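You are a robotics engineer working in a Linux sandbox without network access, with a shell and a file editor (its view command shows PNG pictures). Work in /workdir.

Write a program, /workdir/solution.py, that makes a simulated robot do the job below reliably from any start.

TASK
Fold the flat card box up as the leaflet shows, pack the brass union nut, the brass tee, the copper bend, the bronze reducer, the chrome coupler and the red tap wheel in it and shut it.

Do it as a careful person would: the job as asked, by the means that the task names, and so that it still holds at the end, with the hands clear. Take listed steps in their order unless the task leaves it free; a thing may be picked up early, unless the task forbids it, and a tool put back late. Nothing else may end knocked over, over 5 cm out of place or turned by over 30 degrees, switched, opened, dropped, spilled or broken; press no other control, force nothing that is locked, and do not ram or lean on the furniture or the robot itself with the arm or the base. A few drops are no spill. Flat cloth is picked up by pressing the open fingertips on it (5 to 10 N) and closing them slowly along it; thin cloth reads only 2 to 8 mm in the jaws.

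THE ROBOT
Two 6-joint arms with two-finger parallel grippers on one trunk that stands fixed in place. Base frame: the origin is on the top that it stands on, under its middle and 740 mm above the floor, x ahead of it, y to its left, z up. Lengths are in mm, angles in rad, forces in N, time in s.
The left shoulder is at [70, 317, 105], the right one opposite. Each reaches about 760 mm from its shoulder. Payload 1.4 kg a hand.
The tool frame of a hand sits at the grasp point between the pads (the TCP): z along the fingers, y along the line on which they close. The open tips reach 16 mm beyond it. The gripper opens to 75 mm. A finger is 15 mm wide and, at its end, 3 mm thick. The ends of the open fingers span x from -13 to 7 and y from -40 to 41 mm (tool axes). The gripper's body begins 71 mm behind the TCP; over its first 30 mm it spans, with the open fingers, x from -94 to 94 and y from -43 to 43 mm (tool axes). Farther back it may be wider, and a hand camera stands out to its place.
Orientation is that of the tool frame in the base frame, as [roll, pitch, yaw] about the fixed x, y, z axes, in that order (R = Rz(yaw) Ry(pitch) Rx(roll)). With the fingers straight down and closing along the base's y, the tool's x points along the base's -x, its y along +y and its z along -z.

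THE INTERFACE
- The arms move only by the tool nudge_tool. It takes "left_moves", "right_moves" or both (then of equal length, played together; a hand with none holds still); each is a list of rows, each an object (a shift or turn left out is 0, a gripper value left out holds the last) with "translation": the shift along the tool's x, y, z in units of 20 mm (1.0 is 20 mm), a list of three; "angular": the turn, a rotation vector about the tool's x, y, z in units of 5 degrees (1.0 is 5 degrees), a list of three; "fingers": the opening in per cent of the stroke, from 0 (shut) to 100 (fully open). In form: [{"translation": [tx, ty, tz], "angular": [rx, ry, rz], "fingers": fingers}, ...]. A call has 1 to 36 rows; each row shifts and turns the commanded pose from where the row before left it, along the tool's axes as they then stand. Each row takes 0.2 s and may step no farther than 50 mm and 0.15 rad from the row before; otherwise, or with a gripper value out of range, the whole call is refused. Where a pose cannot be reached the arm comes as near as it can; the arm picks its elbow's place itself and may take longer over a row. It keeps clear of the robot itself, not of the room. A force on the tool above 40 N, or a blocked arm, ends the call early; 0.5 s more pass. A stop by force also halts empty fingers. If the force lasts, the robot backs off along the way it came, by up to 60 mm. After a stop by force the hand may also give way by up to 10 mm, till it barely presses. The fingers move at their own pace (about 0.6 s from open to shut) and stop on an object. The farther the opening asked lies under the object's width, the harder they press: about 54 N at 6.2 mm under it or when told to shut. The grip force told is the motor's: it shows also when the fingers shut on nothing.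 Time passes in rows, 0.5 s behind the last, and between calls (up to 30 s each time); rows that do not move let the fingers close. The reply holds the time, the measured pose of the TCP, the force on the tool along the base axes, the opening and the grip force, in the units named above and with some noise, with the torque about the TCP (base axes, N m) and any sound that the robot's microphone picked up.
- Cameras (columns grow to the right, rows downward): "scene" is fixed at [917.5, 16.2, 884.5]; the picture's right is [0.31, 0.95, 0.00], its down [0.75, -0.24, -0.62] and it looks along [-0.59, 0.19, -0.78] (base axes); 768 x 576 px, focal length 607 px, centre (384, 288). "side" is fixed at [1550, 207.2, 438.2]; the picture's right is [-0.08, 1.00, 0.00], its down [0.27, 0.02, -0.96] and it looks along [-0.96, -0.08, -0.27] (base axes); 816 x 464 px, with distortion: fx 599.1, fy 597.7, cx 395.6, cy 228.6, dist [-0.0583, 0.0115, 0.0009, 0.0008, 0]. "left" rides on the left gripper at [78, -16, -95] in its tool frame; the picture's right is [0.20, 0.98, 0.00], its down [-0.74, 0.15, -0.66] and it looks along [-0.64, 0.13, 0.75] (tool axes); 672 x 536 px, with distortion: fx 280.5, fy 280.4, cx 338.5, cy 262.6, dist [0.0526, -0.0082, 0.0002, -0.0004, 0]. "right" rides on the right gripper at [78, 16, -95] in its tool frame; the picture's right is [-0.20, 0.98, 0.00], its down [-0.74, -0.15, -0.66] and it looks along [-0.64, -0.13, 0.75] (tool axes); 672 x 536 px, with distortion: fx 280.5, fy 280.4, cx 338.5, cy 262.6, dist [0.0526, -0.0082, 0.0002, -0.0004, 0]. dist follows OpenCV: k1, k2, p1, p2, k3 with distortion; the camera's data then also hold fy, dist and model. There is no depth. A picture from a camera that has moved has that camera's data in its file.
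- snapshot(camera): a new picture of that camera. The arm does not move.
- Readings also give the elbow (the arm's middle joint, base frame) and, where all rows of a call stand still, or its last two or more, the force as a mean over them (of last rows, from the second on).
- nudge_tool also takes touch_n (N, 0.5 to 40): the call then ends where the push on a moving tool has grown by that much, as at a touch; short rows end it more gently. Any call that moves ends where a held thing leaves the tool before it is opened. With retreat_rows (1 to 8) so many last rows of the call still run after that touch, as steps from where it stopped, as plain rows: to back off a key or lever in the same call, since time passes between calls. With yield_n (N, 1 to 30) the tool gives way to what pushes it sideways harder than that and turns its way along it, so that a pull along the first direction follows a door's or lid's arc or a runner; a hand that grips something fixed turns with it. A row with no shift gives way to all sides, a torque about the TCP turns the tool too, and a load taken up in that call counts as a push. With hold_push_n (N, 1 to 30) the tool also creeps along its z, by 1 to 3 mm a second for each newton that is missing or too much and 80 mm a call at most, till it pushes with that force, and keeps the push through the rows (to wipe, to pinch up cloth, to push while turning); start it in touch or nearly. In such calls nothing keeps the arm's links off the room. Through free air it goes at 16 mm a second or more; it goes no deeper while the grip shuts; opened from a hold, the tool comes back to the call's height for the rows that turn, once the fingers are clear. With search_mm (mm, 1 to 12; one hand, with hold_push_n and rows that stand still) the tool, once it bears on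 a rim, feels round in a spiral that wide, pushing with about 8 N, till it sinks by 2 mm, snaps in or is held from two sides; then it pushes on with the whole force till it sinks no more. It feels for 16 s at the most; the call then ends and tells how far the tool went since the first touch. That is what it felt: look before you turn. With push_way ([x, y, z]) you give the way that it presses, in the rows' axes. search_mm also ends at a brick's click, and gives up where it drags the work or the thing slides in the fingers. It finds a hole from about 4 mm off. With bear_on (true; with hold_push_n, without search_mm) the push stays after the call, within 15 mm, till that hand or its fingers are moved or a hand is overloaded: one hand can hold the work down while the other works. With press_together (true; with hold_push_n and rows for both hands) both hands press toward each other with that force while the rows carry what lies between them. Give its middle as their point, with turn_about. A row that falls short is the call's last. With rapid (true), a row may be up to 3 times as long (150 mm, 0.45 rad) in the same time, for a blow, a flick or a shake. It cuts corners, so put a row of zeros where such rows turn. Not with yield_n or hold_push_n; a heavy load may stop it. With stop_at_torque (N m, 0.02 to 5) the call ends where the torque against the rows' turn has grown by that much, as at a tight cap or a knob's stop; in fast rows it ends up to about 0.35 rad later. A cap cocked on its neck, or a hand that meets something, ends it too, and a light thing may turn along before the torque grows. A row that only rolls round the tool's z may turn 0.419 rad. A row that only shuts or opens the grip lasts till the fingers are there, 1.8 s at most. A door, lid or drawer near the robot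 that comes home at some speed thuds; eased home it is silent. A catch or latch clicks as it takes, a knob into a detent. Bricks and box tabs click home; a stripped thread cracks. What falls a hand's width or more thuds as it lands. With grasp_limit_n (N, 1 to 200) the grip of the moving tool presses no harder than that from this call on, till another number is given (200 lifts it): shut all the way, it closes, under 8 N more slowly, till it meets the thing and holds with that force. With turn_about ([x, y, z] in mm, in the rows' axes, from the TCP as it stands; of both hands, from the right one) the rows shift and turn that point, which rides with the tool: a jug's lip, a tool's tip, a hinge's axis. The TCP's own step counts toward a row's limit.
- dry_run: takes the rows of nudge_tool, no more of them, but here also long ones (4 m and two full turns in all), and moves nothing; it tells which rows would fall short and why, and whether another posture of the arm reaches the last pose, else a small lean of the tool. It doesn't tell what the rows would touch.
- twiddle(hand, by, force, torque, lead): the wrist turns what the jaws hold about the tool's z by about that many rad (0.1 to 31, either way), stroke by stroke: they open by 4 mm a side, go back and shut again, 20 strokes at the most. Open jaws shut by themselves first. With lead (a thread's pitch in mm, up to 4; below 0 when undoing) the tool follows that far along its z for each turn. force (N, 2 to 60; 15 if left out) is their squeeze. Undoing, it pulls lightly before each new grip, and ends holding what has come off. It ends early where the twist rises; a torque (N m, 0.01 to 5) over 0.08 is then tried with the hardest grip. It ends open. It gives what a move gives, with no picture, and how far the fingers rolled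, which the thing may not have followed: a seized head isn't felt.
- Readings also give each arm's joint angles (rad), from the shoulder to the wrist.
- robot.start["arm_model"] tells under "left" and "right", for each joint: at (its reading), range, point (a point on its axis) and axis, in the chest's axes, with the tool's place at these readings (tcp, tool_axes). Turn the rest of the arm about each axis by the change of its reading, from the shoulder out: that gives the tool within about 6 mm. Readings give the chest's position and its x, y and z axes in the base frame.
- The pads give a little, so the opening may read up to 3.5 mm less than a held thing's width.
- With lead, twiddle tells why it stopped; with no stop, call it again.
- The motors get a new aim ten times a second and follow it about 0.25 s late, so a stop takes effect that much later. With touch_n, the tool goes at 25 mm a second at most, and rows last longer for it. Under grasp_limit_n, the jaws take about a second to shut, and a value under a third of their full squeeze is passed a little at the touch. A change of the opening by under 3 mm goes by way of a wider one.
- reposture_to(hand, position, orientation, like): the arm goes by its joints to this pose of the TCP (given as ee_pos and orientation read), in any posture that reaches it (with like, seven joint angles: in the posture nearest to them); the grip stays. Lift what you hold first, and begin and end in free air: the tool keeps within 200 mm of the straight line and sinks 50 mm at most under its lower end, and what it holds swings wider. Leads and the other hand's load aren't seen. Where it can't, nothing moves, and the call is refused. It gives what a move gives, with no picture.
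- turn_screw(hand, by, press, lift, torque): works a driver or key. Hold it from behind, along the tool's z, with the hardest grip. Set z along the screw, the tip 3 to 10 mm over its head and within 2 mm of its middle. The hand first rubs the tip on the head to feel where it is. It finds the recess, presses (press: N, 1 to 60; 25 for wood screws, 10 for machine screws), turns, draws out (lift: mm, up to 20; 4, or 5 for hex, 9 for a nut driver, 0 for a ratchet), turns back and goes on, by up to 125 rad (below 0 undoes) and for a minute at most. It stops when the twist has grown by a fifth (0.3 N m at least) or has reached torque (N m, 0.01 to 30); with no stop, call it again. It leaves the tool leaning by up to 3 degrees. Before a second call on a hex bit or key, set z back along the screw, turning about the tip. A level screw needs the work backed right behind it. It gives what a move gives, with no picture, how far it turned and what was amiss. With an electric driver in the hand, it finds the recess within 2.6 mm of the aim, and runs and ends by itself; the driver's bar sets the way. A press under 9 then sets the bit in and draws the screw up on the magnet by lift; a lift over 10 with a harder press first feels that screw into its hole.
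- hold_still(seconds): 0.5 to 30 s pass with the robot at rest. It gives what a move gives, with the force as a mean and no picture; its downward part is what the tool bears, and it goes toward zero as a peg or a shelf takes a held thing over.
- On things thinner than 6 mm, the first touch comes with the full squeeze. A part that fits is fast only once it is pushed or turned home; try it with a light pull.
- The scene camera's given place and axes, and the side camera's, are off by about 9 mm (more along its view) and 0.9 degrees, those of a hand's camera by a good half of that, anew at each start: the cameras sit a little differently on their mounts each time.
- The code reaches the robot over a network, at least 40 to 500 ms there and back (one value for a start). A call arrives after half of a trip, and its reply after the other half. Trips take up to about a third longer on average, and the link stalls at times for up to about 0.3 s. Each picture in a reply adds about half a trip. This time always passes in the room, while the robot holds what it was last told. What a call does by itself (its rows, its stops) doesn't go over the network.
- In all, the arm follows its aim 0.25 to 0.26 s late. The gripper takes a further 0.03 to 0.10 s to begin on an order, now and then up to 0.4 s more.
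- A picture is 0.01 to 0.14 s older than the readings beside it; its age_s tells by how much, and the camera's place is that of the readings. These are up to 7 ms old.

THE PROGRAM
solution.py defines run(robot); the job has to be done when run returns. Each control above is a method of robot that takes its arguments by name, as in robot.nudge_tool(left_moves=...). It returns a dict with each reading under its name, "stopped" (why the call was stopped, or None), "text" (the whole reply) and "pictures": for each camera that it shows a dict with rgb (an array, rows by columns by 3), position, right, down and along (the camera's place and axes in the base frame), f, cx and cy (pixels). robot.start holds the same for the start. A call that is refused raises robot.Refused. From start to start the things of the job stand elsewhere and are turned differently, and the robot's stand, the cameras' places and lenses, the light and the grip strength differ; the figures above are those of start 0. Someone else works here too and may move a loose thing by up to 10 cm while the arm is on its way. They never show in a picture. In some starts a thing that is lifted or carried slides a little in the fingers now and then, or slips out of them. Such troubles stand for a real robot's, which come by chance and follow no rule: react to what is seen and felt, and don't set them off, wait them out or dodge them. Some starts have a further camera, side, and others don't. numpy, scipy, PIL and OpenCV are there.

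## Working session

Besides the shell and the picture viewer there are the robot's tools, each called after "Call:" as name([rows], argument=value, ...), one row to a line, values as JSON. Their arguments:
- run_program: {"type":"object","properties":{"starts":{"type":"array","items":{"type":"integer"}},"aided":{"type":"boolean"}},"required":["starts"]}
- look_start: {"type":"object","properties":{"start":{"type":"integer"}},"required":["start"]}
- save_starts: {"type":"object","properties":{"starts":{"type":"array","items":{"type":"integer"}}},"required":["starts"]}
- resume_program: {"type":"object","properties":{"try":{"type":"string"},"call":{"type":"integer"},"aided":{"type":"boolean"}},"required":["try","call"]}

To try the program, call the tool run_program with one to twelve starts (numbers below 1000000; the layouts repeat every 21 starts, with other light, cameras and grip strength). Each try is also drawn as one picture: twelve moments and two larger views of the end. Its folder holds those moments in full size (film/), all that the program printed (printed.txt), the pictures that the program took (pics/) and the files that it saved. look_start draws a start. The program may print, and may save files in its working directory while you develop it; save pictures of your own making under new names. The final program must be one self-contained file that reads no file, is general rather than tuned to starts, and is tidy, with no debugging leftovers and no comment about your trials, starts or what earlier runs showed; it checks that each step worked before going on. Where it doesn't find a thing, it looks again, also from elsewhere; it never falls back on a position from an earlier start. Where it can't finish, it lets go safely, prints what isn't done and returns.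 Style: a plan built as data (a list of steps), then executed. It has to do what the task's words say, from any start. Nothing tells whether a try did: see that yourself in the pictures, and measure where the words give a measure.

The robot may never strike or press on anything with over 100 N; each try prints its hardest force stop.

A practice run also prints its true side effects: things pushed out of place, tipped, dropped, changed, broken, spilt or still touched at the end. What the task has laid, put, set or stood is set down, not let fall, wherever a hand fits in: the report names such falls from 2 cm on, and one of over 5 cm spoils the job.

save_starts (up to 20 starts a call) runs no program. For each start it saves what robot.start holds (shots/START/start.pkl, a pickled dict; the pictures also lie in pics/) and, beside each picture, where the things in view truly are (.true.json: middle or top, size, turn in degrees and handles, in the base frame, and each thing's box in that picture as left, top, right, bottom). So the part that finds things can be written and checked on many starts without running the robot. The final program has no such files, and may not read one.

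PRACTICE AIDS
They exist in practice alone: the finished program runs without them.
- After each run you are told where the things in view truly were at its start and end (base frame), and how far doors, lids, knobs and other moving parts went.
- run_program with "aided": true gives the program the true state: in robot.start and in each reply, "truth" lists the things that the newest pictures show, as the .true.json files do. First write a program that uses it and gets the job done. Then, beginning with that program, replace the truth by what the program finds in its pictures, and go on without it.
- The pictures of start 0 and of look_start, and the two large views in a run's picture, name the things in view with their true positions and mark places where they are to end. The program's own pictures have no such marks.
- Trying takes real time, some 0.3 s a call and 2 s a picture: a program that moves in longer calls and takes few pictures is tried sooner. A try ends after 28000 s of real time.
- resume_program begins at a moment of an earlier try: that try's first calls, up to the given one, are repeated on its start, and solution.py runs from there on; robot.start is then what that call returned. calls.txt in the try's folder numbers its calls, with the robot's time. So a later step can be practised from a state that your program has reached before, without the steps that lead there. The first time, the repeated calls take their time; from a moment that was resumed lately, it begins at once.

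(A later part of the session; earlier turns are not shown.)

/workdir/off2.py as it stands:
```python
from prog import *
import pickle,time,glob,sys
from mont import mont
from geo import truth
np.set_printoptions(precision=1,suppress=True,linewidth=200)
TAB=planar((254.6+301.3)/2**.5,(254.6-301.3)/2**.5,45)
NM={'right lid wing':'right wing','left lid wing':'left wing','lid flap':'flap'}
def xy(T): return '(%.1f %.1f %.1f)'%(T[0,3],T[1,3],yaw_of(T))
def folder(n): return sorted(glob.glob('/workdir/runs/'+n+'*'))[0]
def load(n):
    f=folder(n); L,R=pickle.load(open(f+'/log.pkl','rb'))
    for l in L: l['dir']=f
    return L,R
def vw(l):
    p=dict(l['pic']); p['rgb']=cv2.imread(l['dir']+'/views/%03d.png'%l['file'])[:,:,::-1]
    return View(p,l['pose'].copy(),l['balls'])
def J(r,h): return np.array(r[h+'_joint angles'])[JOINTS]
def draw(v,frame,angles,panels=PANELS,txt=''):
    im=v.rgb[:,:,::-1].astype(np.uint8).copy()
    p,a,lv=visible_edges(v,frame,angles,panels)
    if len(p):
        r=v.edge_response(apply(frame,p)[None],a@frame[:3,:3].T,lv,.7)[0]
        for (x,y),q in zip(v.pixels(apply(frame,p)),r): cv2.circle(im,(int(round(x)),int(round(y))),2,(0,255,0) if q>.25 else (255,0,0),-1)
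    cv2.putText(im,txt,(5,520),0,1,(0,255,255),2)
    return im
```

```bash
cd /workdir; cat src/h_walls.py src/i_lid.py src/l_shut.py
```

```text
# ---------------------------------------------------------------- folding the walls

SIGN = {"left": -1, "right": 1}
FRONT_HINGE = np.array([0, -69.2, CARD / 2])


def rays(way, angle):
    """For a panel that lay flat toward way and is raised by angle: the way out along it, and its inner normal."""
    return cos(angle) * compass(way) + sin(angle) * UP, cos(angle) * UP - sin(angle) * compass(way)


def let_go_of_card(rig):
    if rig.holder:
        hand, rig.holder = rig.holder, None
        rig.lift_off(hand, 70)


def hold_down(rig, hand, place, R, force):
    """Press shut fingers on the card at the table's edge, so that the other hand can work on it."""
    spot = pose([*place, CARD], R)
    if rig.holder == hand:
        way = [rig.aim(hand), shift(z=12) @ rig.aim(hand), shift(z=12) @ spot]
    else:
        if rig.holder:
            other = rig.holder
            let_go_of_card(rig)
            rig.travel(other, LOOKOUTS[OTHER[other] + " flank"][1], 0)
        rig.travel(hand, shift(z=65) @ spot, 0)
        if not locate(rig, [rig.view(h) for h in HANDS]) or not at_edge(rig, 2.5):
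            bring_to_edge(rig)
            rig.travel(hand, shift(z=65) @ spot, 0)
        way = [shift(z=3) @ spot]
    rig.move(**{hand: way + [(spot, -force * UP)]})
    rig.holder = hand


def raise_side(rig, side):
    """Get a finger under the overhanging end of a side and fold it well past upright, since it springs back."""
    s, hand, way, opening = SIGN[side], OTHER[side], 90 - 90 * SIGN[side], 38

    def stage(angle):
        slant = np.clip(angle, 45, 85)
        (out, normal), (shaft, across) = rays(way, angle), rays(way, slant)
        tip = np.array([s * 96.5, np.interp(angle, [20, 90], [-58, -45]), CARD / 2])
        tip += 45 * out - 22 * shaft if angle <= 45 else np.interp(angle, [45, 90, 135], [23, 27, 32]) * out
        tip -= np.interp(angle, [90, 135], [1.5, 3]) * normal
        push = normal * np.interp(angle, [0, 5, 10, 20, 45, 80, 95, 135], [0, 2, 3.5, 4, 4, 5, 6.5, 7.5])
        push -= out * np.interp(angle, [0, 5, 10, 20, 30, 45, 90, 135], [0, 3, 5, 4, 2.5, 0, 0, -3])
        R = leaning(-90, way + 180, 90 - slant) @ turn("y", -22 if s > 0 else -5)
        return pose(tip + across * opening / 2, R), push

    hold_down(rig, side, (-15 * s, 10), leaning(-80, 0, 33) if s > 0 else leaning(-90, -140, 33), 24)
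    first = max(rig.angles.get(side + " side", 0) - 15, 0)
    start = stage(first)[0]
    entry = start @ shift(z=-45) if first else shift(x=30 * s) @ start
    rig.travel(hand, shift(20 * s, -5, 55) @ entry, opening)
    rig.move(step=15, **{hand: [entry, start]})
    rig.move(step=7, **{hand: [start] + [stage(a) for a in (3, 5, 8, *range(10, 46, 5)) if a > first]})
    rig.follow(hand, [stage(a) for a in (45, 65, 85, 105, 120, 132, 141, 141) if a > first], 10, 4)
    rig.wait(1.5)
    rig.move(step=12, **{hand: [stage(a)[0] for a in (115, 95, 80)] + [stage(80)[0] @ shift(z=-45)]})


def fold_ear(rig, side, end):
    """Sweep an ear of a raised side inward with shut fingers; end is -1 at the front and 1 at the back."""
    s, hand = SIGN[side], OTHER[side]

    def stage(angle, height=None):
        R, radius, stand_off, low = leaning(90 * end, 0, np.interp(angle, [30, 90], [27, 8])), 35, 7, 16
        force = np.interp(angle, [-20, 0, 20, 90, 150, 170], [0, 2, 1.5, 1, 1.5, 2.5])
        if s > 0:
            pitch = np.interp(angle, [90, 160], [38, 15]) if end > 0 else 20
            R = leaning(-90, 180, np.interp(angle, [40, 110], [30, 0])) @ turn("y", -pitch)
            radius = 37 if end > 0 else np.interp(angle, [40, 110], [44, 38])
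            stand_off = np.interp(angle, [40, 90, 130], [7, 10 if end > 0 else 13, 8.5])
            low = 16 if end > 0 else np.interp(angle, [40, 90], [16, 22])
        out, normal = np.array([[-sin(angle), cos(angle), 0], [-cos(angle), -sin(angle), 0]]) * [s, end, 1]
        hinge = np.array([s * np.interp(angle, [0, 90, 150], [96, 99, 102]), 65.8 * end, height or low])
        return pose(hinge + radius * out - stand_off * normal, R), force * normal

    if rig.holder != side or rig.aim(side)[1, 3] > 12 or abs(rig.aim(side)[0, 3] + 15) < 8:
        hold_down(rig, side, *(((-45, 0), leaning(-80, 0, 30)) if s > 0 else ((10, 10), leaning(-90, -140, 30))), 19)
    first = max(rig.angles.get(f"{side} {'back' if end > 0 else 'front'} ear", 0) - 40, -40)
    rig.travel(hand, stage(first, 75)[0], 0)
    rig.move(step=25, **{hand: stage(first)[0]})
    last = 160 + 20 * end
    rig.follow(hand, [stage(a) for a in (*range(-20, last + 1, 20), last) if a > first], 10, 3)
    rig.wait(1)
    back = [stage(135), stage(110), stage(100, 70)] if end > 0 else [stage(105), stage(95, 70)]
    rig.move(step=15, **{hand: [T for T, _ in back]})


def straighten_side(rig, side):
    """Push a side back up that has leant outward while its ears were folded."""
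    s, hand = SIGN[side], OTHER[side]
    R = leaning(-90, 180, 6) @ turn("y", -20) if s > 0 else leaning(-90, 0, 8)
    rig.travel(hand, pose([135 * s, 0, 70], R), 0)
    rig.move(step=20, **{hand: [pose([x * s, 0, z], R) for x, z in ((135, 25), (105, 25), (135, 70))]})


def raise_front(rig):
    """Get shut fingers under the overhanging front panels and swing them up about the floor's crease."""
    def stage(angle):
        (out, normal), (shaft, across) = rays(-90, angle), rays(-90, np.interp(angle, [40, 90], [40, 80]))
        tip = FRONT_HINGE + [-10, 0, 0] + (93 * out - 22 * shaft if angle <= 40 else 71 * out) - 1.5 * normal - 4 * across
        push = normal * np.interp(angle, [0, 5, 15, 25, 90], [0, 2, 3.5, 2.5, 3.5])
        push -= out * np.interp(angle, [0, 5, 15, 30, 40], [0, 2, 3, 1, 0])
        return pose(tip, pointing([np.interp(angle, [40, 90], [0.55, 0.15]), 0, 0] - shaft, across)), push

    hold_down(rig, "left", (5, 22), leaning(-150, -90, 38), 24)
    start = stage(0)[0]
    rig.travel("right", pose([-170, -120, 110], leaning(-60, 30, 20)), 0)
    rig.travel("right", shift(0, -45, 40) @ start, 0)
    rig.move(step=18, right=[shift(y=-40) @ start, start])
    rig.move(step=9, right=[stage(a) for a in (3, 5, 8, *range(10, 40, 5), *range(40, 91, 10))])
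    rig.wait(1)
    rig.move(step=20, right=[stage(70)[0], shift(0, -45, 10) @ stage(45)[0]])


def hold_back_wall(rig):
    if rig.holder != "left" or rig.aim("left")[1, 3] < 80:
        hold_down(rig, "left", (0, 95), leaning(-125, -90, 35), 20)


def crease_wall_top(rig):
    """Slip the jaws over the raised panels down to the wall's top crease, and roll them to break it."""
    def stage(wall, slant, force=0, back=None):
        (out, normal), (shaft, across) = rays(-90, wall), rays(-90, slant)
        tip = FRONT_HINGE + [-30, 0, 0] + 43 * out + (1.5 * normal - 3 * across if back is None else back * shaft)
        return pose(tip, leaning(0, 90, 90 - slant) @ turn("y", -np.interp(slant, [45, 100], [25, 0]))), -force * normal

    hold_back_wall(rig)
    wall = rig.angles["front wall"]
    slant = wall + rig.angles.get("wall top", 0)
    rig.travel("right", shift(z=-12) @ stage(wall, slant, back=80)[0], 50)
    rig.move(step=15, right=[stage(wall, slant, back=70), stage(wall, slant, back=0)])
    rig.grip("right", 6)
    for stages in ([(45, 65, 4), (35, 85, 6)], [(28, 110, 6), (26, 130, 6)]):
        rig.move(step=6, angle=0.06, right=[stage(*s) for s in stages])
        rig.wait(1.5)
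    rig.move(step=10, right=[stage(35, 115, 2), stage(45, 105)])
    rig.move(step=15, grip={"right": 42}, right=stage(45, 105, back=60))


def lock_front(rig):
    """Roll the inner wall over the ears with one finger, pinch it to the front wall and press its tabs home."""
    opening = 44

    def stage(slant, wall, force=0, inward=0):
        out, normal = rays(-90, slant)
        R = leaning(0, 90, np.interp(slant, [185, 225], [15, 0]))
        hinge = FRONT_HINGE + [-10, 0, 0] + 45.1 * rays(-90, wall)[0] + 6.7 * rays(-90, min(slant, 180))[0]
        tip = hinge + 35 * out - 1.5 * normal - R[:, 1] * (np.interp(slant, [150, 200], [3.5, 0]) + opening / 2)
        return pose(tip, R), force * normal + [0, inward, 0]

    def astride(y, z, force=0, x=-10):
        return pose([x, y, z], upright(0)), -force * UP

    hold_back_wall(rig)
    rig.sounds = ""
    start = stage(95, 42)[0]
    rig.travel("right", shift(0, -25, 50) @ start, opening)
    rig.move(right=shift(y=-25) @ start)
    rig.move(step=6, right=[stage(*s) for s in ((95, 42), (115, 58, 1.4), (138, 70, 2.2), (156, 75, 3, -0.7),
                                                (170, 76, 4.5, -1.2), (180, 78, 6, -1.5))])
    rig.move(step=6, right=[stage(190, 82, 10), stage(205, 85, 12, 1.5)])
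    rig.move(step=6, grip={"right": 34}, right=astride(-54, 12, 8))
    for _ in range(3):
        rig.move(step=4, grip={"right": 9}, right=astride(-64, 12, 2))
        rig.wait(0.5)
        rig.move(step=3, grip={"right": 24}, right=astride(-59, 6, 8))
        rig.wait(0.5)
        if rig.at("right")[2, 3] < 12:
            break
    rig.move(step=1.5, grip={"right": 8}, right=astride(-65, 6, 3))
    rig.wait(0.5)
    rig.grip("right", 22)
    rig.move(step=15, right=astride(-63, 60))
    rig.grip("right", 0)
    for x in (-10, -55, 40):
        rig.move(right=astride(-65, 58, x=x))
        rig.move(step=5, right=[astride(-65, 50, x=x), astride(-65, 48, 20, x)])
        rig.wait(0.5)
        rig.move(right=[astride(-65, 48, x=x), astride(-65, 62, x=x)])
        if rig.sounds.count("click") >= 2:
            break
# ---------------------------------------------------------------- creasing the lid

PINCH = pose([-20, -65.8, 12], upright(0))

# Places of the box in the table frame, where the arms have room for the work and the tray is not in the way.
SQUARE = planar(-58, 74, 0)
FOR_LEFT_WING = planar(-55, 45, -42)
FOR_FLAP = planar(-62, 64, -14)
FOR_SHUTTING = planar(-68, 118, -45)


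def pinch_box(rig):
    """Take the locked front wall in the right hand."""
    if rig.holder == "right":
        return
    if rig.holder:
        let_go_of_card(rig)
        rig.travel("left", pose([150, 170, 120], leaning(-60, -110, 35)), 70)
    rig.travel("right", shift(z=55) @ PINCH, 36)
    locate(rig, [rig.view(hand) for hand in HANDS])
    rig.move(step=15, right=[shift(z=55) @ PINCH, PINCH])
    rig.grip("right", 4)
    if not 6.5 < rig.width("right") < 12:
        raise Failed("the front wall is not between the jaws")
    rig.holder = "right"


def release_box(rig):
    rig.holder = None
    rig.move(grip={"right": 30}, right=rig.aim("right"))
    rig.lift_off("right")


def place_box(rig, place):
    """Slide the box by its front wall to a place in the table frame."""
    pinch_box(rig)
    move = inv(rig.box) @ rig.table @ place
    if strides(np.eye(4), move, 12, 0.07) < 1:
        return
    before = rig.at("right")
    rig.move(step=14, angle=0.08, right=[(move @ PINCH, -UP), (move @ PINCH, -5 * UP)])
    moved = rig.at("right") @ inv(before)
    rig.box = rig.box @ planar(*moved[:2, 3], yaw_of(moved))
    locate(rig, [rig.view(hand) for hand in HANDS])


def edgewise(point, way, flip):
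    """The pose in which the jaws pinch the flat blank at that point, the fingers pointing toward way."""
    return pose([*point, CARD / 2], pointing(compass(way), flip * compass(way - 90)))


def lift_lid(rig, edge, top):
    """Tip the box so that a finger gets under that point of the lid's edge, then swing the lid up by it."""
    opening = 70

    def lid(angle):
        return panel_poses({"back wall": angle})["lid"]

    def tipped(angle):
        return about([0, -70.7, 0], turn("x", angle))

    R = (lid(55) @ edgewise(edge, -110, 1))[:3, :3]

    def stage(angle, force=0, tip=0):
        T = tipped(tip) @ lid(angle)
        inward = R[:, 2] if angle < 55 else -T[:3, 1]
        return pose(apply(T, [*edge, 0]) + 27 * inward + lid(55)[:3, 2] * opening / 2, R), force * T[:3, 2]

    place_box(rig, SQUARE)
    start = stage(0, tip=15)[0]
    rig.travel("left", shift(0, 30, 40) @ start @ shift(z=-30), opening)
    rig.move(step=10, angle=0.06, right=tipped(15) @ PINCH)
    rig.move(step=15, left=[shift(0, 30, 20) @ start @ shift(z=-30), shift(0, 8, -6) @ start])
    rig.move(step=8, angle=0.06, right=[tipped(7.5) @ PINCH, (PINCH, -6 * UP)], left=[stage(14, 2, 7.5), stage(28, 2.3)])
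    rig.move(step=15, left=[stage(angle, 2.3) for angle in (40, 55, 70, top - 10, top)])
    rig.wait(1.5)
    rig.move(step=20, left=[stage(top - 14, 1), stage(56), stage(0.38 * top), stage(0.38 * top)[0] @ shift(z=-55)])


def roll_tab(rig, name, grasp, lead, lowered, top, rest):
    """Pinch a wing or the flap of the raised lid and roll it over; the lid is led down to make room."""
    raised = rig.angles["back wall"]

    def stage(angle, wall=None):
        wall = np.interp(angle, [lead, 100], [raised, lowered]) if wall is None else wall
        return panel_poses({"back wall": wall, name: angle})[name] @ grasp

    first = max(lead, rig.angles.get(name, 0))
    rig.travel("left", stage(first, raised) @ shift(z=-48), 62)
    rig.move(step=15, left=stage(first, raised))
    rig.grip("left", 0)
    if rig.width("left") < 0.8:
        raise Failed(f"the {name} is not between the jaws")
    rig.move(angle=0.11, left=[stage(angle) for angle in np.linspace(first, top, 10)])
    rig.wait(2.5)
    rig.move(angle=0.14, left=[stage(angle) for angle in np.linspace(top, rest, 5)])
    rig.grip("left", 26)
    rig.move(left=stage(rest) @ shift(z=-52))


def crease_wing(rig, side):
    s = SIGN[side]
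    place_box(rig, SQUARE if s > 0 else FOR_LEFT_WING)
    roll_tab(rig, side + " wing", edgewise((108 * s, 205), -90 - 40 * s, s), 10 if s > 0 else 18, 32, 140, 80)


def crease_flap(rig):
    place_box(rig, FOR_FLAP)
    roll_tab(rig, "flap", edgewise((45, 257), -68, 1), 15, 12, 110, 60)


def press_wing(rig, side):
    """Stand one finger on the lid and draw the wing nearly flat with the other, so that it stays upright."""
    way = 90 - 90 * SIGN[side]

    def astride(opening, height=4.2, force=0):
        inner_tip = np.array([42 * SIGN[side], 185, height])
        return pose(inner_tip + rays(way, 20)[0] * opening / 2, leaning(-90, way, 20)), -force * UP

    place_box(rig, SQUARE)
    rig.travel("left", astride(75, 105)[0], 75)
    rig.move(step=15, left=[astride(75, 15), astride(75), astride(75, force=15)])
    rig.move(step=3.5, grip={"left": (75, 17)}, left=astride(17, force=17))
    rig.wait(1.5)
    rig.move(step=5, grip={"left": (17, 65)}, left=astride(65, force=10))
    rig.move(left=[astride(65), astride(65, 105)])
# ---------------------------------------------------------------- shutting the box

def shut_lid(rig):
    """The left hand swings the lid over and presses it; the right steadies the front and tucks the flap in."""
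    opening = 19
    R_left, R_right = leaning(0, -90, 30), leaning(0, 90, 45)
    lower_jaw, upper_jaw = rays(-90, 30)[0], rays(90, 45)[0]

    def lid(angle):
        return panel_poses({"back wall": min(angle, 90), "lid": max(angle - 90, 0)})["lid"]

    def hooking(angle):
        R = leaning(0, -90, np.interp(angle, [0, 25], [52, 45]))
        tip = apply(lid(angle), [0, 243, 0]) + np.interp(angle, [0, 25], [0, 20]) * R[:, 2] + [0, 3, 0]
        return pose(tip, R), np.array([0, -0.5, 0.3])

    def pushing(angle, forward=0, force=None):
        T = lid(angle)
        contact = apply(T, [0, 212, 0]) if angle > 55 else apply(T, [0, 243, 0]) + 20 * R_left[:, 2] - 5 * lower_jaw
        force = force or np.interp(angle, [25, 90, 100], [0.5, 2, 2.8])
        return pose(contact - np.interp(angle, [140, 170], [3.5, -3.5]) * lower_jaw, R_left), force * T[:3, 2] - [0, forward, 0]

    def tucking(angle, flap, force=0):
        T = panel_poses({"back wall": 90, "lid": angle - 90, "flap": flap})["flap"]
        return pose(apply(T, [0, 270, 0]) - (opening / 2 + 3) * upper_jaw, R_right), force * T[:3, 2]

    place_box(rig, FOR_SHUTTING)
    release_box(rig)
    steadying = pose([0, -70.7, 40] + opening / 2 * upper_jaw, R_right)
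    first = max(rig.angles["back wall"] - 8, 1)
    behind = shift(y=35) @ hooking(first)[0]
    rig.travel("left", shift(z=70) @ behind, 0)
    rig.move(left=behind)
    rig.travel("right", shift(0, -30, 20) @ steadying, opening)
    rig.move(step=10, right=steadying)
    rig.move(step=12, left=[hooking(a) for a in (first, 8, 16, 25, 35) if a >= first] + [pushing(a) for a in (45, 55, 70, 80, 90)])
    rig.move(step=12, left=[pushing(a) for a in (100, 110, 120, 130, 135, 142)], right=(steadying, np.array([0, 1.5, 0])))
    over = tucking(142, 58)[0]
    rig.move(step=20, right=[shift(0, -42, 20) @ steadying, shift(0, -35, 12) @ over, shift(z=12) @ over])
    rig.move(step=6, left=[pushing(142), pushing(145, 1), pushing(149, 2)],
             right=[over, tucking(145, 75, 2.5), tucking(149, 92, 4.5)])
    rig.move(step=5, left=[pushing(154, 2.5), pushing(159, 2.5), pushing(162, 2.5, 3.5)],
             right=[tucking(154, 102, 5.5), tucking(159, 106, 6), tucking(162, 106, 6)])
    rig.move(step=3, left=pushing(171, 2.5, 5))
    rig.move(step=10, left=pushing(172, 1, 5), right=[steadying, shift(0, -30, 25) @ steadying])
    rig.move(step=3, left=pushing(180, 2, 9))
    rig.wait(4)
    rig.lift_off("left", 90)
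```

```bash
cd /workdir; cat ed.py res.py show.py; wc -l ex.py
```

```text
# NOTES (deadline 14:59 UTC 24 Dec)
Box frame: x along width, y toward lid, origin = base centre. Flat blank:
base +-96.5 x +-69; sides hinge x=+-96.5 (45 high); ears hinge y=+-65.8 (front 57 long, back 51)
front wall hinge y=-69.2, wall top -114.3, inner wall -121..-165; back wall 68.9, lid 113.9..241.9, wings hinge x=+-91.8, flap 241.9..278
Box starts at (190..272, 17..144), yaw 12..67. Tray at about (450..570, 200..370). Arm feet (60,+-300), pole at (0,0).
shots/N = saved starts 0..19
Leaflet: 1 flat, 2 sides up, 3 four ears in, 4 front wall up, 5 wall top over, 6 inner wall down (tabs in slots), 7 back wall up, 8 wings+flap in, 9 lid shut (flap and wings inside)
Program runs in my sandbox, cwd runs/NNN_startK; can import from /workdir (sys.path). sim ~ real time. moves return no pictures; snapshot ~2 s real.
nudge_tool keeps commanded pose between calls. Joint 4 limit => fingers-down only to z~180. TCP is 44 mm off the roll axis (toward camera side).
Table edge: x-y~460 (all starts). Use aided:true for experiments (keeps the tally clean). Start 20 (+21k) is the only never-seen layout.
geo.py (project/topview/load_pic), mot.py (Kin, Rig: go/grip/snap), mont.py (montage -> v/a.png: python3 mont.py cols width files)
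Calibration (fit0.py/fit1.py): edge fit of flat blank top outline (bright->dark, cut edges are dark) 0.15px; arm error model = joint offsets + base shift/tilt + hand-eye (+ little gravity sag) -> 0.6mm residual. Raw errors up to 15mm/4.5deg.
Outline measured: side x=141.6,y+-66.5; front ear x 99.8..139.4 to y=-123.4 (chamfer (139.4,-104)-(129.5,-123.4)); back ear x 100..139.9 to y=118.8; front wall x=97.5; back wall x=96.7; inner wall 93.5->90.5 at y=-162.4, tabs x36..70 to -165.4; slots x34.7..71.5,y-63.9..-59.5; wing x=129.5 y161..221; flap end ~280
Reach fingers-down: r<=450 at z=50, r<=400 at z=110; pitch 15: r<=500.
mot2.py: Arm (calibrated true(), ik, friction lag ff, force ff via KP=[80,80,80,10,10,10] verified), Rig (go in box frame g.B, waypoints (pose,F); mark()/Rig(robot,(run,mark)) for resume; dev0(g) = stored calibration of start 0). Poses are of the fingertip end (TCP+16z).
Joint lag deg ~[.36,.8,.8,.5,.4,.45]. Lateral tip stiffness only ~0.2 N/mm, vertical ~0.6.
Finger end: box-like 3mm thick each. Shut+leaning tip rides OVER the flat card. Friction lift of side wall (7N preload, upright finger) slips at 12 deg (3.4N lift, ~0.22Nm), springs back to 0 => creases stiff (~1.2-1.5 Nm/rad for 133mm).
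Table edge (start 0, measured): (x-y)/1.414=301.3. Table frame: u=(x+y)/1.414-254.6, v=301.3-(x-y)/1.414: left base (0,471), right base (-424,47), pole (-255,301), tray ~(325,150)
def sub(f,*pairs):
    s=open('/workdir/src/'+f).read()
    for a,b in zip(pairs[::2],pairs[1::2]):
        assert s.count(a)==1,(f,a,s.count(a)); s=s.replace(a,b)
    open('/workdir/src/'+f,'w').write(s)
def between(f,a,b,new):
    s=open('/workdir/src/'+f).read(); i=s.index(a); j=s.index(b,i) if b else len(s)
    open('/workdir/src/'+f,'w').write(s[:i]+new+s[j:])
from off2 import *
L,R=load(sys.argv[1]); lo,hi=int(sys.argv[2]),int(sys.argv[3])
for r in R:
    if lo<=r['call']<=hi: print(r['call'],r['step'],r['h'][0],'t%.0f'%r['t'],'aim',r['aim'][:3,3],'off',r['at'][:3,3]-r['aim'][:3,3],'push',r['push'],'F',-r['F'],'w%.1f'%r['w'])
from off2 import *
L,R=load(sys.argv[1]); ims=[]
for k in sys.argv[3:]:
    l=L[int(k)]; nxt=L[min(int(k)+1,len(L)-1)]
    ims.append(draw(vw(l),l['box'],l['angles'],txt=k) if sys.argv[2][0]=='d' else cv2.putText(vw(l).rgb[:,:,::-1].astype(np.uint8).copy(),k,(5,520),0,1,(0,255,255),2))
mont(ims,int(sys.argv[2][1]),'v/a.png',int(sys.argv[2][2:]))
259 ex.py
```

```bash
cd /workdir; cat off2.py; sed -n 150,259p ex.py; cat t3.py
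```

```text
from prog import *
import pickle,time,glob,sys
from mont import mont
from geo import truth
np.set_printoptions(precision=1,suppress=True,linewidth=200)
TAB=planar((254.6+301.3)/2**.5,(254.6-301.3)/2**.5,45)
NM={'right lid wing':'right wing','left lid wing':'left wing','lid flap':'flap'}
def xy(T): return '(%.1f %.1f %.1f)'%(T[0,3],T[1,3],yaw_of(T))
def folder(n): return sorted(glob.glob('/workdir/runs/'+n+'*'))[0]
def load(n):
    f=folder(n); L,R=pickle.load(open(f+'/log.pkl','rb'))
    for l in L: l['dir']=f
    return L,R
def vw(l):
    p=dict(l['pic']); p['rgb']=cv2.imread(l['dir']+'/views/%03d.png'%l['file'])[:,:,::-1]
    return View(p,l['pose'].copy(),l['balls'])
def J(r,h): return np.array(r[h+'_joint angles'])[JOINTS]
def draw(v,frame,angles,panels=PANELS,txt=''):
    im=v.rgb[:,:,::-1].astype(np.uint8).copy()
    p,a,lv=visible_edges(v,frame,angles,panels)
    if len(p):
        r=v.edge_response(apply(frame,p)[None],a@frame[:3,:3].T,lv,.7)[0]
        for (x,y),q in zip(v.pixels(apply(frame,p)),r): cv2.circle(im,(int(round(x)),int(round(y))),2,(0,255,0) if q>.25 else (255,0,0),-1)
    cv2.putText(im,txt,(5,520),0,1,(0,255,255),2)
    return im
def take(g,u=-45,v=82,yaw=0):
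    release(g,'left',30); g.joint(left=mk([150,170,120],lean(-60,-110,35)),grip=dict(left=70))
    g.go(right=mk([0,0,55])@HOLD,grip=dict(right=36)); g.go(right=HOLD,step=15); g.grip(right=4); g.dj('right')
    shift(g,u,v,yaw)
def lift(g,tilt=15):
    G=grasp((110,202),-110,1); R=(poses({'bw':55})['rw']@G)[:3,:3]; up=(poses({'bw':55})['rw'])[:3,2]; w=70
    T=about([0,-70.7,0],rot('x',tilt))
    g.go(right=T@HOLD,step=10,turn=.06); g.dj('right')
    def P(T,a,back=0,F=0):
        edge=(T@[112,229,0,1])[:3]; d=R[:,2] if a<55 else -T[:3,1]
        return mk(edge+d*27-R[:,2]*back-up*back*.0+up*w/2,R),T[:3,2]*F
    p=P(T,15)[0]; 
    g.joint(left=mk([0,30,20])@p@mk([0,0,-30]),grip=dict(left=w)); g.snap('left')
    g.go(left=mk([0,8,-6])@p,step=15); g.snap('left')
    g.go(right=[about([0,-70.7,0],rot('x',tilt/2))@HOLD,(HOLD,[0,0,-6])],left=[P(about([0,-70.7,0],rot('x',tilt/2))@poses({'bw':14})['rw'],20,F=2),P(poses({'bw':28})['rw'],28,F=2.3)],step=8,turn=.06); g.dj('left'); g.snap('left')
    g.go(left=[P(poses({'bw':a})['rw'],a,F=2.3) for a in (40,55,70,82,94)],step=15); g.wait(1.5); g.dj('left'); g.dj('right'); g.snap('left'); g.snap('scene')
    g.go(left=[P(poses({'bw':a})['rw'],a,F=F) for a,F in ((80,1),(65,0))],step=15)
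    g.go(left=poses({'bw':50})['rw']@G,step=15); g.snap('left'); g.mark('up')
def wing(g,s,bw=36,low=32,top=146):
    k='rw' if s>0 else 'lw'; G=grasp((s*108,205),-90-s*40,s); lead=10 if s>0 else 18
    P=lambda a,b=None:poses({'bw':np.interp(a,[lead,90],[bw,low]) if b is None else b,k:a})[k]@G
    if s<0:
        shift(g,-10,62,-32)
        g.joint(left=P(lead)@mk([0,0,-45]),grip=dict(left=66)); g.snap('left')
    g.go(left=P(lead),step=15,grip=dict(left=30) if s>0 else {}); g.snap('left'); g.grip(left=0); g.dj('left'); g.snap('left')
    g.go(left=[P(a) for a in np.linspace(lead,90,6)],turn=.12)
    g.go(left=[P(a) for a in (105,120,135,top)],turn=.12); g.wait(2.5); g.dj('left'); g.snap('left')
    g.go(left=[P(a) for a in (140,120,105)]+[P(82,low+3)],turn=.14); g.grip(left=24)
    g.go(left=P(82,low+3)@mk([0,0,-50])); g.snap('left'); g.mark(k)
def flap(g,bw=34,low=12,top=110):
    G=grasp((45,257),-90+22,1); P=lambda a,b=None:poses({'bw':np.interp(a,[15,110],[bw,low]) if b is None else b,'lf':a})['lf']@G
    g.joint(left=P(15)@mk([0,0,-55]),grip=dict(left=60)); g.snap('left')
    g.go(left=P(15),step=15); g.grip(left=0); g.dj('left'); g.snap('left')
    g.go(left=[P(a) for a in np.linspace(15,top,8)[1:]],turn=.1); g.wait(2); g.dj('left'); g.snap('left')
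    g.go(left=[P(a) for a in (90,75,60)],turn=.14); g.grip(left=30)
    g.go(left=P(60)@mk([0,0,-55])); g.snap('left'); g.mark('lf')

ITEMS=[('red tap wheel',[(a,38,0,0) for a in range(0,180,15)],(0,36)),
('bronze reducer',[(a,29,0,0) for a in (30,90,150)],(-52,36)),
('brass union nut',[(a,31,0,0) for a in (30,90,150)],(52,36)),
('brass tee',[(90,31,0,0),(0,44,0,0)],(0,-17)),
('chrome coupler',[(90,23,0,0),(0,38,0,0)],(-52,-17)),
('copper bend',[(0,36,0,-2),(90,36,-2,0)],(52,-17))]
def pickpose(arm,c,yaw,opts):
    az=np.degrees(np.arctan2(c[1]-300,c[0]-60)); best=None
    for a,w,x,y in opts:
        head=az+(yaw+a-az)%180-90; head=az+((yaw+a+90)-az+90)%180-90
        if abs(head-az)>70: continue
        for pitch in range(15,41,5):
            R=hand(head,pitch); p=np.array([*c[:2],0])+rot('z',yaw)@[x,y,0]+[0,0,13]; G=mk(p,R)@mk([4,0,6]); G[2,3]=6.5
            ok=True
            for dz in (0,45):
                q,e=arm.ik(mk([0,0,dz])@G); ok&=e<1 and arm.tilt==0
            if ok:
                cost=pitch+abs(head-az)*.15+w*.5
                if best is None or cost<best[0]: best=(cost,G,w,pitch,head-az,(x,y))
                break
    return best
def park(g):
    g.grip(right=30); g.go(right=[mk([0,0,55])@HOLD,mk([-190,-170,110],hand(20,10))])
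def pack(g,T):
    Bi=inv(g.B); RP=hand(-90,15)
    for name,opts,slot in ITEMS:
        t=T[name]; _,G,w,pitch,dh,off=pickpose(g.arm['left'],t['centre'],t['yaw'],opts); G=Bi@G; print(name,w,pitch,round(dh))
        g.go(left=[mk([150,10,75],hand(-60,20)),mk([0,0,60])@G],grip=dict(left=w+14),step=40,turn=.12); g.snap('left',0)
        g.go(left=[mk([0,0,22])@G,G],step=12); g.grip(left=0); g.dj('left'); print('   w',g.r['left_gripper_width'])
        g.go(left=mk([0,0,42])@G,step=15); g.snap('left',0)
        S=mk([slot[0],slot[1]-3,5],RP)
        g.go(left=[mk([150,10,58],hand(-60,20)),mk([0,0,57])@S],step=35,turn=.12)
        g.go(left=[mk([0,0,15])@S,(S,[0,0,-1])],step=12); g.dj('left'); g.grip(left=w+7); g.go(left=mk([0,0,65])@S,step=20); g.snap('left',0)
    g.mark('pk')

def shut(g,X=0):
    RL=lean(0,-90,30); j=np.array([0,-np.cos(D(30)),np.sin(D(30))]); f=RL[:,2]
    RR=lean(0,90,45); k=np.array([0,.707,.707]); w=19
    def L(A,r=98,F=None,Fy=0):
        T=poses(dict(bw=min(A,90),lid=max(A-90,0)))['lid']; n=T[:3,2]
        C=(T@[X,113.9+r,0,1])[:3] if A>55 else (T@[X,243,0,1])[:3]+20*f-5*j
        if F is None: F=np.interp(A,[25,90,100],[.5,2,275/r])
        return mk(C-np.interp(A,[140,170],[3.5,-3.5])*j,RL),n*F+[0,Fy,0]
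    def R(th,ph,F=0,r=28):
        T=poses(dict(bw=90,lid=90-th,lf=ph))['lf']
        return mk((T@[X,241.9+r,0,1])[:3]-(w/2+3)*k,RR),T[:3,2]*F
    def show(t):
        print(t); g.dj('left'); g.dj('right'); g.snap('right')
    STOP=mk(np.array([X,-70.7,40])+w/2*k,RR)
    def W(A,back=0):
        R=lean(0,-90,np.interp(A,[0,25],[52,45])); E=(poses(dict(bw=A))['lid']@[X,243,0,1])[:3]+np.interp(A,[0,25],[0,20])*R[:,2]
        return mk(E+[0,3+back,0 if A else 4],R),np.array([0,-.5,.3])*(back==0)
    g.go(left=[mk([0,120,110],hand(-50,20)),mk([0,0,80])@W(0,35)[0],W(0,35)[0]],grip=dict(left=0))
    g.joint(right=mk([0,-30,20])@STOP,grip=dict(right=w)); g.go(right=STOP,step=10)
    g.go(left=[W(0),W(8),W(16),W(25),W(35)]+[L(A) for A in (45,55,70,80,90)],step=12); show(90)
    g.go(left=[L(A) for A in (100,110,120,130,135,142)],right=(STOP,[0,1.5,0]),step=12); show(142); g.mark('sw')
    g.go(right=[mk([0,-42,20])@STOP,mk([0,-35,12])@R(38,58)[0],mk([0,0,12])@R(38,58)[0]],step=20); show('over')
    g.go(right=[R(38,58),R(35,75,2.5),R(31,92,4.5)],left=[L(142),L(145,Fy=-1),L(149,Fy=-2)],step=6); show('92')
    g.go(right=[R(26,102,5.5),R(21,106,6),R(18,106,6)],left=[L(154,Fy=-2.5),L(159,Fy=-2.5),L(162,F=3.5,Fy=-2.5)],step=5); show('entry'); g.mark('en')
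    g.go(left=L(171,F=5,Fy=-2.5),step=3); show('in')
    g.go(right=[STOP,mk([0,-30,25])@STOP],left=L(172,F=5,Fy=-1),step=10); show('free')
    g.go(left=L(180,F=15,Fy=-2),step=3); show('down'); g.wait(4); show('press'); g.mark('sh')
    release(g,'left',90); show('let go'); g.wait(5); show('later'); g.snap('left')

def tipback(g,a): g.go(right=(about([0,70.4,0],rot('x',-a))@HOLD,[0,0,-3]),step=12,turn=.08)
def sweep(g,k,d=48,gap=19,ln=20):
    way,head,hinge={'rw':(0,-90,(91.8,185)),'lw':(180,-90,(-91.8,185)),'lf':(90,0,(0,241.9))}[k]
    o=np.array([np.cos(D(way)),np.sin(D(way)),0]); j=o*np.cos(D(ln))+[0,0,np.sin(D(ln))]; R=lean(head,way,ln)
    P=lambda w,z=4.2:mk(np.array([*hinge,z])-d*o+j*w/2,R)
    g.joint(left=P(75,105),grip=dict(left=75)); g.snap('left')
    g.go(left=[P(75,15),P(75),(P(75),[0,0,-15])],step=15); g.dj('left')
    g.go(left=(P(gap),[0,0,-17]),grip=dict(left=(75,gap)),step=3.5); g.wait(1.5); g.dj('left'); g.tell(); g.snap('left')
    g.go(left=(P(65),[0,0,-10]),grip=dict(left=(gap,65)),step=5); g.go(left=[P(65),P(65,90)]); g.snap('left')
from dry import *
prog.locate=lambda rig,views:True
def cs(rig,places,creases):
    rig.angles.update({n:u for n,(_,u,_) in creases.items()})
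    for p in places: prog.look_from(rig,p)
    return True
prog.creases_stand=cs
exec(open('src/y_plan.py').read(),prog.__dict__)
g=Dry(0); g.box=TAB@AT_EDGE; g.sounds=''
for h in HANDS: park(g,h)
g.out=[]
_w=Dry.width
Dry.width=lambda s,h: 8.7 if s.w[h]==4 else 2 if s.w[h]==0 else s.w[h]
_s=Arm.solve; worst=[0]
def solve(s,T):
    q,e=_s(s,T)
    if sys._getframe(1).f_code.co_name=='move': worst[0]=max(worst[0],e)
    return q,e
Arm.solve=solve
import sys
for st in prog.PLAN[3:]:
    t=g.rows; worst[0]=0; st.action(g); t1=g.rows; st.check(g); print(st.text,'t %.0f + %.0f'%((t1-t)*.2,(g.rows-t1)*.2),'miss %.1f'%worst[0]); g.report()
```

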